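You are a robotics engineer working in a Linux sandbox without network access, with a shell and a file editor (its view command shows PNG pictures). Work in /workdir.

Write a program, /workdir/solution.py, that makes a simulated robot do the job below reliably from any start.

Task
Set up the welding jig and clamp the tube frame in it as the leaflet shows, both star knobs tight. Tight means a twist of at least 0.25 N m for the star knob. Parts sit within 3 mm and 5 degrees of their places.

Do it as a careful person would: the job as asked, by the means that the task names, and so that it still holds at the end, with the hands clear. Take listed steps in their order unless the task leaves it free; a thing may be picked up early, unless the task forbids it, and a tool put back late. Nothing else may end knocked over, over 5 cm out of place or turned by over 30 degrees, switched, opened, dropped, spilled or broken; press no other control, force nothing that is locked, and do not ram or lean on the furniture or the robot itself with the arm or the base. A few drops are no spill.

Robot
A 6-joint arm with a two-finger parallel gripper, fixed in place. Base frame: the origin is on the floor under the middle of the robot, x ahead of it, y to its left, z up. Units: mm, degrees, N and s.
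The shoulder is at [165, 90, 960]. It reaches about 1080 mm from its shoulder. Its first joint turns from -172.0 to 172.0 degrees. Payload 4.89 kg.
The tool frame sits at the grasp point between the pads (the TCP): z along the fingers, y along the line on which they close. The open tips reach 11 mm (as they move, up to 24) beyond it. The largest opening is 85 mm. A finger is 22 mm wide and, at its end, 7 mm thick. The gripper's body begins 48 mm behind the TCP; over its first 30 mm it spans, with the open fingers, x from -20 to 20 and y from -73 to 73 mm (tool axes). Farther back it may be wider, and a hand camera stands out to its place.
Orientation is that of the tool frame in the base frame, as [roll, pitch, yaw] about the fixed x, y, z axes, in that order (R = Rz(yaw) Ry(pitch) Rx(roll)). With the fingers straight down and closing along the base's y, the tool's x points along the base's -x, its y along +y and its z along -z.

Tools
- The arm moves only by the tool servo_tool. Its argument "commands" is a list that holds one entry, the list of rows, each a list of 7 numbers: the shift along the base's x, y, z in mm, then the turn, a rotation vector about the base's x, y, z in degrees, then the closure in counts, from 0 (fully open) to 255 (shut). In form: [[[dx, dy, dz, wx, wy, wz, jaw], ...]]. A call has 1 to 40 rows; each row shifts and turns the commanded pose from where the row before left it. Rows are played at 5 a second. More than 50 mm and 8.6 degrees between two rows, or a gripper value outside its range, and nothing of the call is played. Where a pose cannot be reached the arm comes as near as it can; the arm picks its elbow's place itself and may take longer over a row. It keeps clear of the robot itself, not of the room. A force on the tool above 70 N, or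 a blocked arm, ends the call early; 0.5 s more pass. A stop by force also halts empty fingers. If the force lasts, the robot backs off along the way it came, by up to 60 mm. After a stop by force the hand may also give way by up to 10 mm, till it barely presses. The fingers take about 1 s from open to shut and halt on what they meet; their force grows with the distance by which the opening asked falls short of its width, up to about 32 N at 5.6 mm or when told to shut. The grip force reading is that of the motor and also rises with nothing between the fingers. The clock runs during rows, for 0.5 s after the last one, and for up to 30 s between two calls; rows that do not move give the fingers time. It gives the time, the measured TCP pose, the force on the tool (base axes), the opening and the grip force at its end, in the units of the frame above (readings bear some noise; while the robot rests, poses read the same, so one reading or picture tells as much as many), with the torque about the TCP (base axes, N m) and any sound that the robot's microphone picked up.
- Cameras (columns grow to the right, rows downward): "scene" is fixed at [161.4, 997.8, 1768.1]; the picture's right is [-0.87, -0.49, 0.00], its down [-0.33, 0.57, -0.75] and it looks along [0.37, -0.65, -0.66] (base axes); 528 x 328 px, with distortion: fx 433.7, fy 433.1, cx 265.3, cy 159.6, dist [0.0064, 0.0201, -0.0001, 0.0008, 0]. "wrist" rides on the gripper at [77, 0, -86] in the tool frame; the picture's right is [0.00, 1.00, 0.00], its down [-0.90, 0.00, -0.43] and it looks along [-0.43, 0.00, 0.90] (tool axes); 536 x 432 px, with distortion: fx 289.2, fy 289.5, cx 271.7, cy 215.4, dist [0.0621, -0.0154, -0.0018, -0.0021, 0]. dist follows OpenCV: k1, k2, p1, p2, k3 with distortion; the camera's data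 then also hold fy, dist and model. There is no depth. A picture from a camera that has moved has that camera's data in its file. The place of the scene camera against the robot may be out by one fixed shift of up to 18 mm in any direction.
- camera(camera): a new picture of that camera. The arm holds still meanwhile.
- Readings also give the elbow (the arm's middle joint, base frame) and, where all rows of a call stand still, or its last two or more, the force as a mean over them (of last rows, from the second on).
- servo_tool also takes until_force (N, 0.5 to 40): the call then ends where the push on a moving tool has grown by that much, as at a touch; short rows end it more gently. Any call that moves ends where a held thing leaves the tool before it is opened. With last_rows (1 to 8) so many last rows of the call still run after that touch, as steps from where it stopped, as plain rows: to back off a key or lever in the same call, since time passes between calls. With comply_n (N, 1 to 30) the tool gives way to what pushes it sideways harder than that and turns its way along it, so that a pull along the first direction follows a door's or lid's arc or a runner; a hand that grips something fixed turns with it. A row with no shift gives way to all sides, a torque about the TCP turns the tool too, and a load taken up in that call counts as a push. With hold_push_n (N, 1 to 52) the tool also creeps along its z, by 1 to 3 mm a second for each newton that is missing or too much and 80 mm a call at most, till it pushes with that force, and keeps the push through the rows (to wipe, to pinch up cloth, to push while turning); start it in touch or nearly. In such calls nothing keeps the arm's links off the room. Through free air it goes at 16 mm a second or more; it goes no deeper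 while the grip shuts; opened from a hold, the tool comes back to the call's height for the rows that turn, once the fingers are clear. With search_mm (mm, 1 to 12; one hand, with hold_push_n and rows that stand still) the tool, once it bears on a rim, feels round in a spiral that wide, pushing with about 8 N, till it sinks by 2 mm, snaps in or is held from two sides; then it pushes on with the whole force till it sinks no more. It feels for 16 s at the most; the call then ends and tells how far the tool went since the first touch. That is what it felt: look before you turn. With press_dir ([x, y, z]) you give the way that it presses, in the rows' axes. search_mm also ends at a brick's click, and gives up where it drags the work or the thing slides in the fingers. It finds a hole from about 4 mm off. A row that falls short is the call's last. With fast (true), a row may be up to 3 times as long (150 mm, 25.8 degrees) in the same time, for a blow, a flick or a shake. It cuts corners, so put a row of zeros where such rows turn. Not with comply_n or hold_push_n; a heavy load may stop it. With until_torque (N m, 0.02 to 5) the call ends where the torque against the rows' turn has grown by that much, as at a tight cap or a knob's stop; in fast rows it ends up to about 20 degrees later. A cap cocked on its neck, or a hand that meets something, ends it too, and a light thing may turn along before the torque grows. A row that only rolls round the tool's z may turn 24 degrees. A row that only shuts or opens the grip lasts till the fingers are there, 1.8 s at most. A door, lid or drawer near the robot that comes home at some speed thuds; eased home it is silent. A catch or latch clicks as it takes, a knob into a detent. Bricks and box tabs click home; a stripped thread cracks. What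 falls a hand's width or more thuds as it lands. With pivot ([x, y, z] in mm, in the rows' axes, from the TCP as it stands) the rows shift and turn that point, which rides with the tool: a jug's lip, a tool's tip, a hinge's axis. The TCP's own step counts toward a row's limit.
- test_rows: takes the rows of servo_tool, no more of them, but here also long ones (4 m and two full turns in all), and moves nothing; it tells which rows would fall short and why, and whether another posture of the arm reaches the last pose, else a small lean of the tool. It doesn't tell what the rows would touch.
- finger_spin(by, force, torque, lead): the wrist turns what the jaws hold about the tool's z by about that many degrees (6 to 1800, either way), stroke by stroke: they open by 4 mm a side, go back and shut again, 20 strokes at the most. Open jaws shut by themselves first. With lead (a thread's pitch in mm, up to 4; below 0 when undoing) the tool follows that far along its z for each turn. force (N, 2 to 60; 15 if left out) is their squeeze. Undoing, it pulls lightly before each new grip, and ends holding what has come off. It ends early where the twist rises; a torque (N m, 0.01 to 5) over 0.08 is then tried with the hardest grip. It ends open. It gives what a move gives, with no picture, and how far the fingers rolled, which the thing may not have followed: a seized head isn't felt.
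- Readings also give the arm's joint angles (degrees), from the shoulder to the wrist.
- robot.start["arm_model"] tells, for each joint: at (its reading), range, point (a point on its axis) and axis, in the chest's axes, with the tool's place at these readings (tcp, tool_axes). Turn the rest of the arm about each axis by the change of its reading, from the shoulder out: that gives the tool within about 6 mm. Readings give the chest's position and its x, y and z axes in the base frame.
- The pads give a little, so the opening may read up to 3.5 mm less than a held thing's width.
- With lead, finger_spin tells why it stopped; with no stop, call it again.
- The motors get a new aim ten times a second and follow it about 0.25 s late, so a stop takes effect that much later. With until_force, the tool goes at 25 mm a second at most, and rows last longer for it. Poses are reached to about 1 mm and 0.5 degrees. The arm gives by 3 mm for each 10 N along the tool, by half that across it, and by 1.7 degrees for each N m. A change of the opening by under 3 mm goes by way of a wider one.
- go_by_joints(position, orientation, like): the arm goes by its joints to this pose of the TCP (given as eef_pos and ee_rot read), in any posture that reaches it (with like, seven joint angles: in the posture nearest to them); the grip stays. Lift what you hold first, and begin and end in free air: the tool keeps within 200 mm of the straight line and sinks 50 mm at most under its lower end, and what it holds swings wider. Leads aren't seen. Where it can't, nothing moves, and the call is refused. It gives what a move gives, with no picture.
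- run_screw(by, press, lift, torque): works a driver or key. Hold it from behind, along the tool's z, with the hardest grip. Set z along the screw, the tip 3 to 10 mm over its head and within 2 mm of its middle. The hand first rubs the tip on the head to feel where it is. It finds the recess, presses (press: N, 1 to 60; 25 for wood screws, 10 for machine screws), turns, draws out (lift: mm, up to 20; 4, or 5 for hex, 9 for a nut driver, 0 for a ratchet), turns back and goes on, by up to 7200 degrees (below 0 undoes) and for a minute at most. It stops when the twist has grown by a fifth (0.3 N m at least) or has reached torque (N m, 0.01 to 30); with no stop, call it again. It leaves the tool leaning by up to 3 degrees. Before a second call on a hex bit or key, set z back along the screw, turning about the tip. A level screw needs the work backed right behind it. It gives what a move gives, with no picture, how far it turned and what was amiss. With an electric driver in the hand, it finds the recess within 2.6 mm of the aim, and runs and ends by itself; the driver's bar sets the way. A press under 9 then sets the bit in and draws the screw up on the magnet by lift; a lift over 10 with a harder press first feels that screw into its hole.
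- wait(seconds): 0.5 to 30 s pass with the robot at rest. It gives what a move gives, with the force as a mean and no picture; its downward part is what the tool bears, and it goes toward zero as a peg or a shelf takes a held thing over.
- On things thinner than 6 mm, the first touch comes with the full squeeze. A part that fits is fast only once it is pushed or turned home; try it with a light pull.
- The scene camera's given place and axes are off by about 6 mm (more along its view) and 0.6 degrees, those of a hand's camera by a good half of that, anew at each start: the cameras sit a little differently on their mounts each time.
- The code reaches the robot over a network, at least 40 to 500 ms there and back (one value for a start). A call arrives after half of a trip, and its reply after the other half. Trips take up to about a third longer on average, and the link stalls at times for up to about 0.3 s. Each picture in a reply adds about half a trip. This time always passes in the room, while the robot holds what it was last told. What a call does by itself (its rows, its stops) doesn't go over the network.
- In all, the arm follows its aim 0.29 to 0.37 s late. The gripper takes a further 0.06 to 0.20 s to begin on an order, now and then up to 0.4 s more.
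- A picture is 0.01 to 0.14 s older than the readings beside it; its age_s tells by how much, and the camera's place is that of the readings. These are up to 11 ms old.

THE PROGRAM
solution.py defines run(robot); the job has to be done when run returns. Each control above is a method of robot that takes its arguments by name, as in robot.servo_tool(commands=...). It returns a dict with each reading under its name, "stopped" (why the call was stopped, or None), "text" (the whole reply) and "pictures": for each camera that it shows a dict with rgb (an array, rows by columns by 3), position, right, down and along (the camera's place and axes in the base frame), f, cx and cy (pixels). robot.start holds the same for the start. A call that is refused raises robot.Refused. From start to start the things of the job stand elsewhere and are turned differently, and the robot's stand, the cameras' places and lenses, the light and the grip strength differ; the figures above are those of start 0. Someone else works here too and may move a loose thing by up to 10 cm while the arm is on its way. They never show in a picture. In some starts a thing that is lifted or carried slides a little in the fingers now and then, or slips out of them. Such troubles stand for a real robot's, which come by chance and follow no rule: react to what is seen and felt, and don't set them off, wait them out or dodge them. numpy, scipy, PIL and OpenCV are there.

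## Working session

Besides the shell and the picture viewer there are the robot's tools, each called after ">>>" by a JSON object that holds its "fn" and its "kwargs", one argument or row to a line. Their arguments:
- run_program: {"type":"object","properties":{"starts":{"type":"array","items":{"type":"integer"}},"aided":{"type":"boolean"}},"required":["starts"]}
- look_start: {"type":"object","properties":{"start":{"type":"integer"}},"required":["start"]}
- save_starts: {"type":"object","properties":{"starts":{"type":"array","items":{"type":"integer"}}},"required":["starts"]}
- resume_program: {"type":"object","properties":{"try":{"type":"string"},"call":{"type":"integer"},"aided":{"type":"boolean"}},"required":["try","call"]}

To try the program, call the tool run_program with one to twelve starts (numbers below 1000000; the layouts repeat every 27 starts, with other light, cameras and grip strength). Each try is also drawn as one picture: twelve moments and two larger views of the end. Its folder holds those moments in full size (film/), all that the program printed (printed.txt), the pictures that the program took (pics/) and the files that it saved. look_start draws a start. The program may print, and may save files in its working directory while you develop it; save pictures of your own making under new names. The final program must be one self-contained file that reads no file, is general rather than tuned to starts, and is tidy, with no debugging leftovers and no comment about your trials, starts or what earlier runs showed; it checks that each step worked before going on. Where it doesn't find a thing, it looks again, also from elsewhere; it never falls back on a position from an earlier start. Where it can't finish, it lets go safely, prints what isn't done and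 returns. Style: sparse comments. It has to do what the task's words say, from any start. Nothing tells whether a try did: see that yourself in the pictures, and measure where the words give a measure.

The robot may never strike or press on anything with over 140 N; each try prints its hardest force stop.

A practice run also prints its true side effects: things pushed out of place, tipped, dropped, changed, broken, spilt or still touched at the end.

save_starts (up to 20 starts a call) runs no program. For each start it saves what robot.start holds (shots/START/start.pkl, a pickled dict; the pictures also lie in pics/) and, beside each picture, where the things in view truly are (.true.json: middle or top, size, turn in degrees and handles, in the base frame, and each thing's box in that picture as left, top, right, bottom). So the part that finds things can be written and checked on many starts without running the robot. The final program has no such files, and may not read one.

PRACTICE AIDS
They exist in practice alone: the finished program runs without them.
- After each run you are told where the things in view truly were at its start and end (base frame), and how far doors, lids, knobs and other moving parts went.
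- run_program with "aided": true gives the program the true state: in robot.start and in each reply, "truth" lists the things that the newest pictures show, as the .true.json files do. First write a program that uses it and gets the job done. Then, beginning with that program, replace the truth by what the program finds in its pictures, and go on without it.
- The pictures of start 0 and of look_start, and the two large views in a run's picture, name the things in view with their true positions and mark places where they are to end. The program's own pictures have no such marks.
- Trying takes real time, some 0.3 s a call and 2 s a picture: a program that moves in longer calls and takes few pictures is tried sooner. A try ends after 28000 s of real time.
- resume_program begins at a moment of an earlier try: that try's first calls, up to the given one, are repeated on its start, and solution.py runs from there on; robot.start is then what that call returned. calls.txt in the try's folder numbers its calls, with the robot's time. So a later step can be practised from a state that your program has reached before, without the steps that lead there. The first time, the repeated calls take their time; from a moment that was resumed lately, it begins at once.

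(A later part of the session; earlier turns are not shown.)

View /workdir/tmp/a.png

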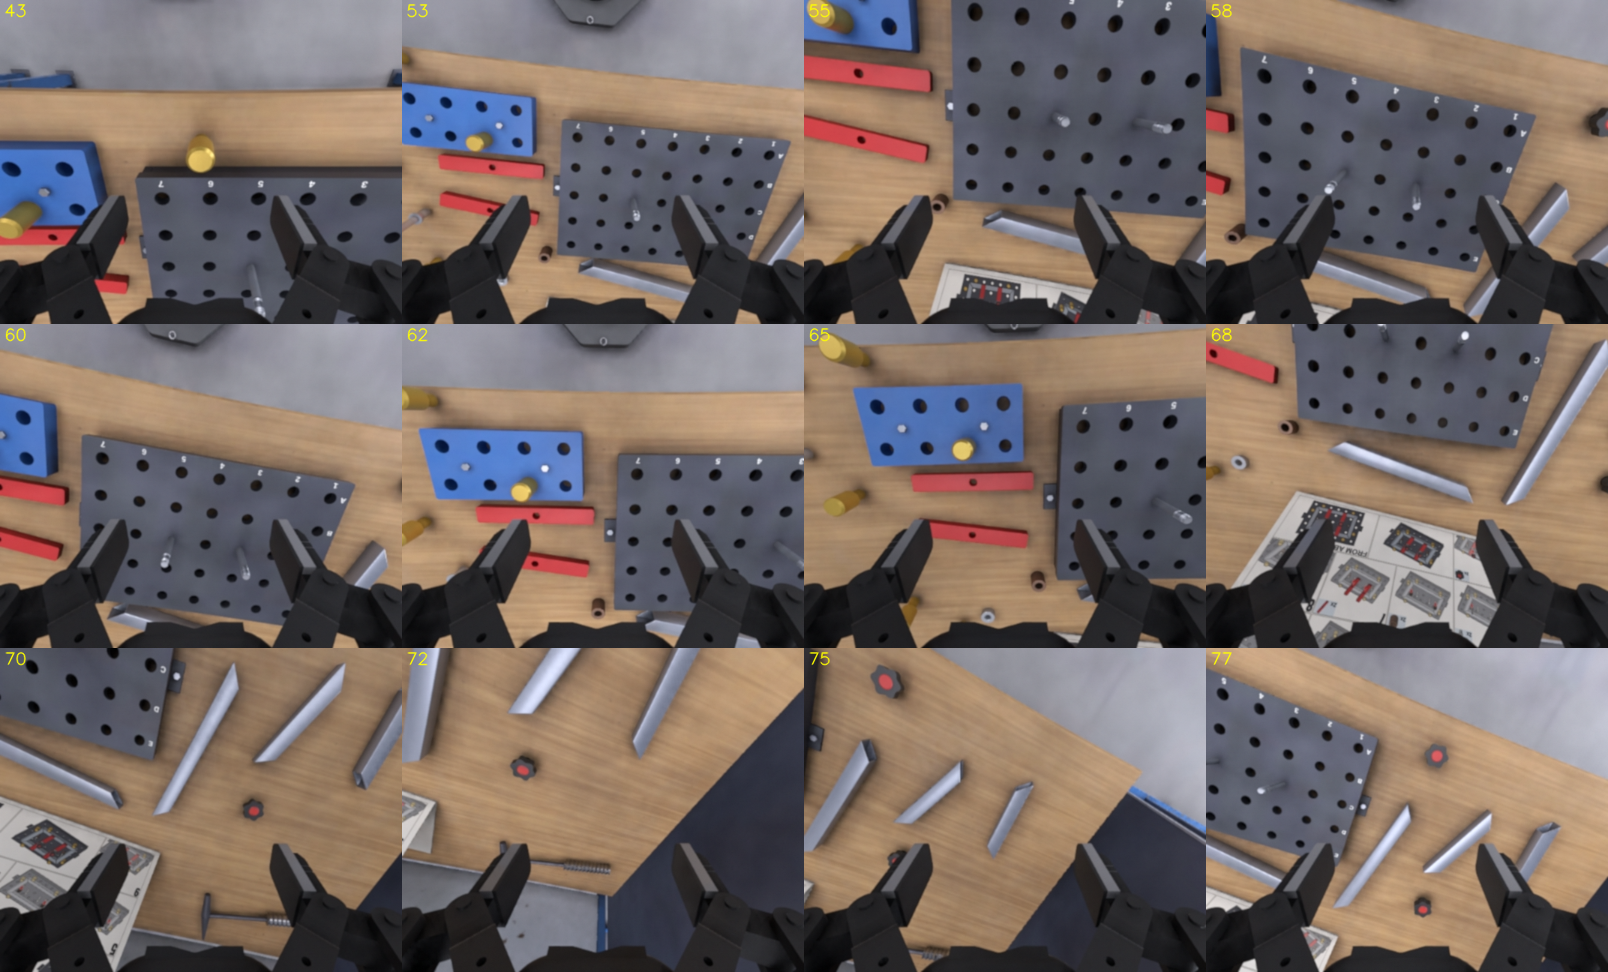

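View /workdir/tmp/b.png

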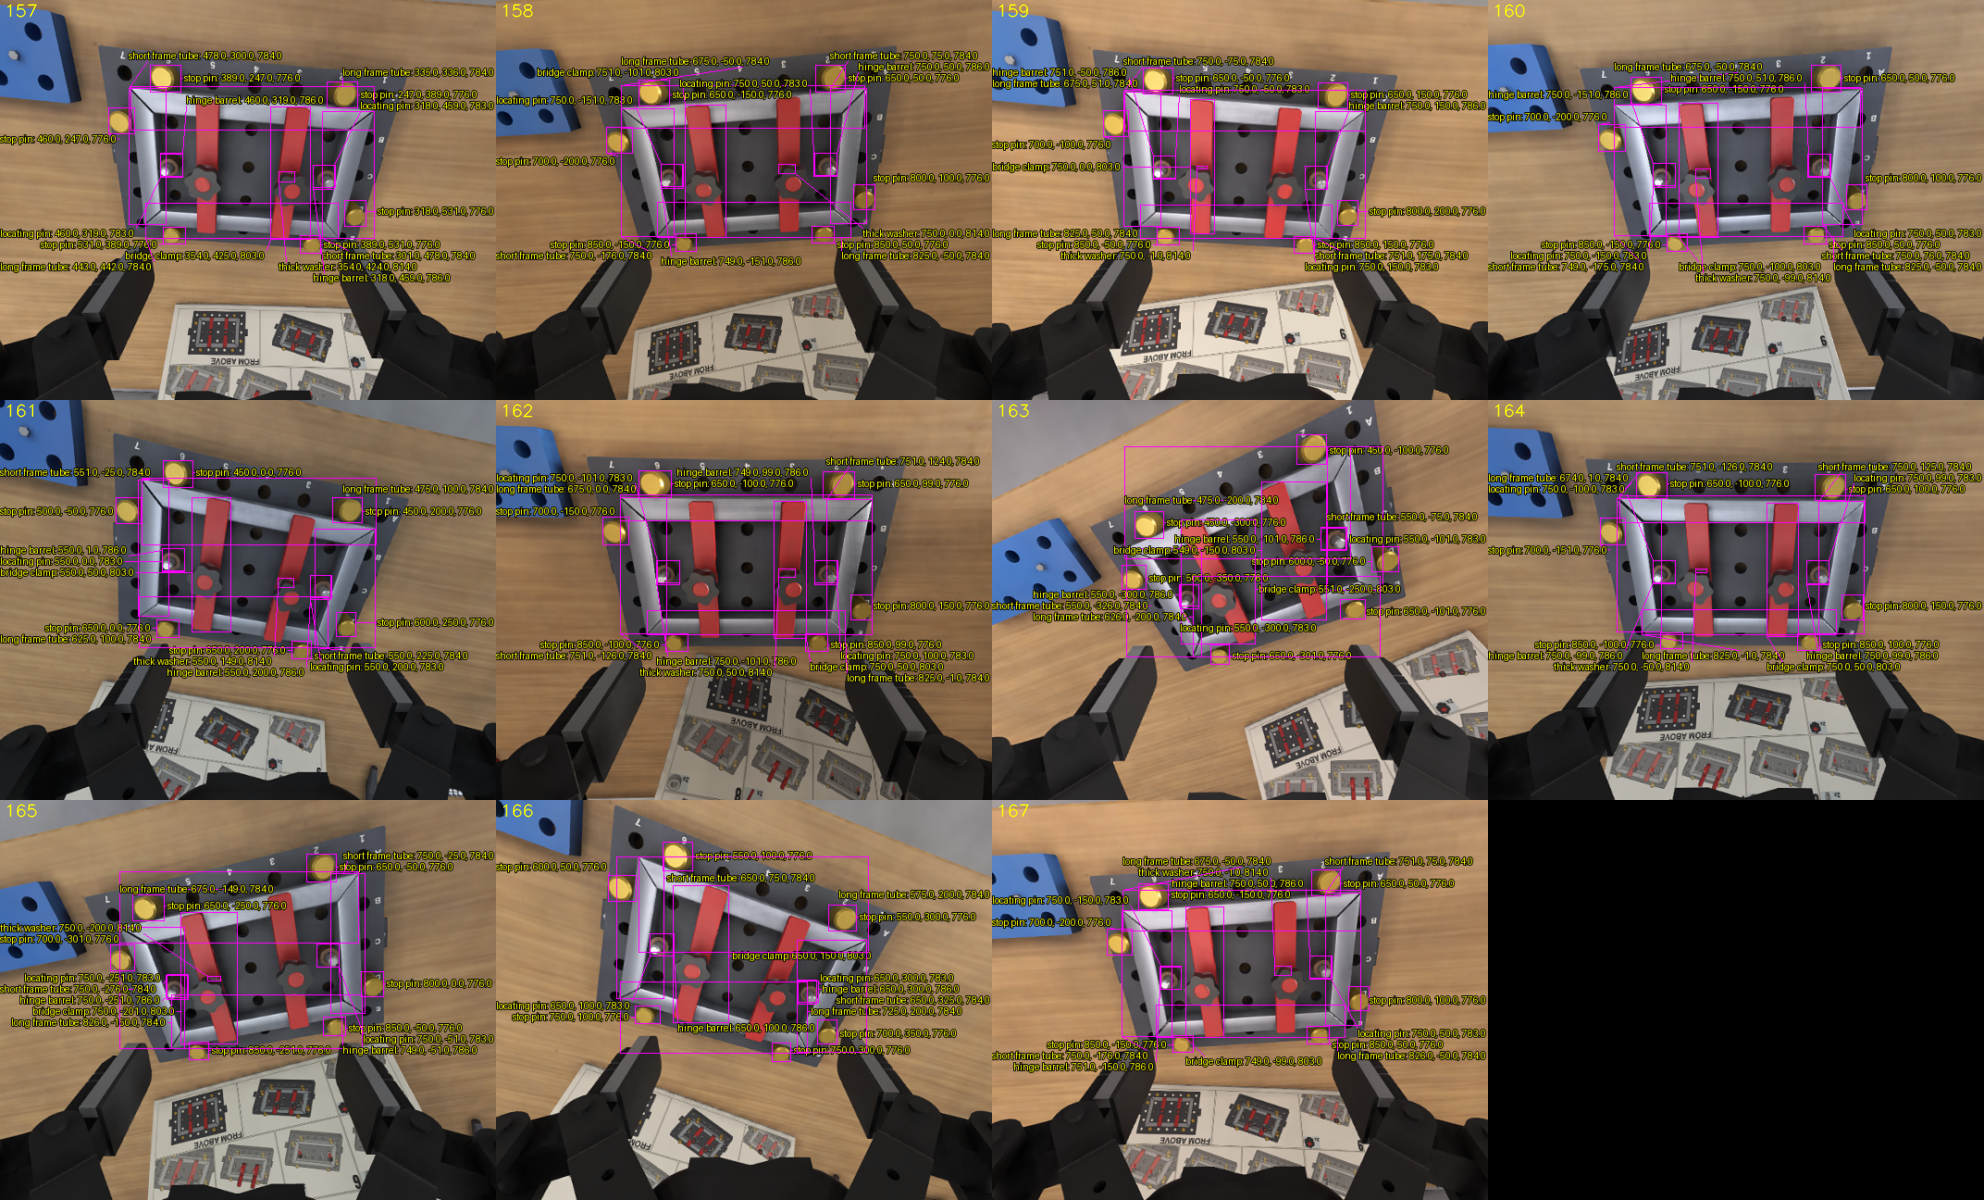

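```bash
cd /workdir && cmp solution.py tmp/solution_v10.py && echo same && python -m py_compile solution.py && wc -l solution.py && grep -nE "open\(|np\.load|pickle|imwrite|imread|truth|\.save\(" solution.py; grep -nE "^\s*(import|from) " solution.py; grep -n "#" solution.py | head -60; ls; ls -dt */ | head
```

```text
same
2136 solution.py
2:import contextlib
3:import functools
4:import itertools
5:from dataclasses import dataclass, field
7:import cv2
8:import numpy as np
9:from scipy import ndimage
10:from scipy.optimize import least_squares
11:from scipy.spatial import ConvexHull, cKDTree
12:from scipy.spatial.transform import Rotation
19:# The jig's frame: origin in the middle of the plate's top, x from row A to row E, y from column 7 to column 1.
435:# The leaflet's steps in their order, with each part's place in the jig's frame.
447:# How far above its place each kind first meets what takes it.
1035:# How well a mounted part must match its picture, where the holes and studs round it could pass for it.
1275:# For each kind: the width between the pads, the height of the gripped spot, and how far the tips pass that spot.
1582:# Spots on the plate, with the camera's turn, pitch and distance, from which the plate and the camera are measured.
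1652:# Where a tube is first set down, seen from its place: off its stops and clear of the other tubes' ends.
__pycache__
build.py
data
dev.py
devtail.py
ed.py
exp_survey.py
explib.py
exptail.py
geo.py
lint.py
par.sh
pics
runs
sheet.py
shots
solution.py
src
start0
summ.py
t1.py
t10.py
t11.py
t12.py
t13.py
t14.py
t15.py
t16.py
t17.py
t18.py
t19.py
t2.py
t20.py
t21.py
t22.py
t23.py
t24.py
t25.py
t26.py
t27.py
t28.py
t29.py
t3.py
t30.py
t31.py
t32.py
t33.py
t34.py
t35.py
t36.py
t37.py
t38.py
t39.py
t4.py
t40.py
t41.py
t42.py
t43.py
t44.py
t45.py
t46.py
t47.py
t48.py
t5.py
t50.py
t51.py
t52.py
t53.py
t54.py
t55.py
t56.py
t57.py
t58.py
t59.py
t6.py
t60.py
t61.py
t62.py
t63.py
t64.py
t65.py
t66.py
t67.py
t68.py
t69.py
t7.py
t70.py
t71.py
t72.py
t73.py
t74.py
t8.py
t9.py
tl.sh
tmp
__pycache__/
runs/
tmp/
src/
data/
shots/
pics/
start0/
```

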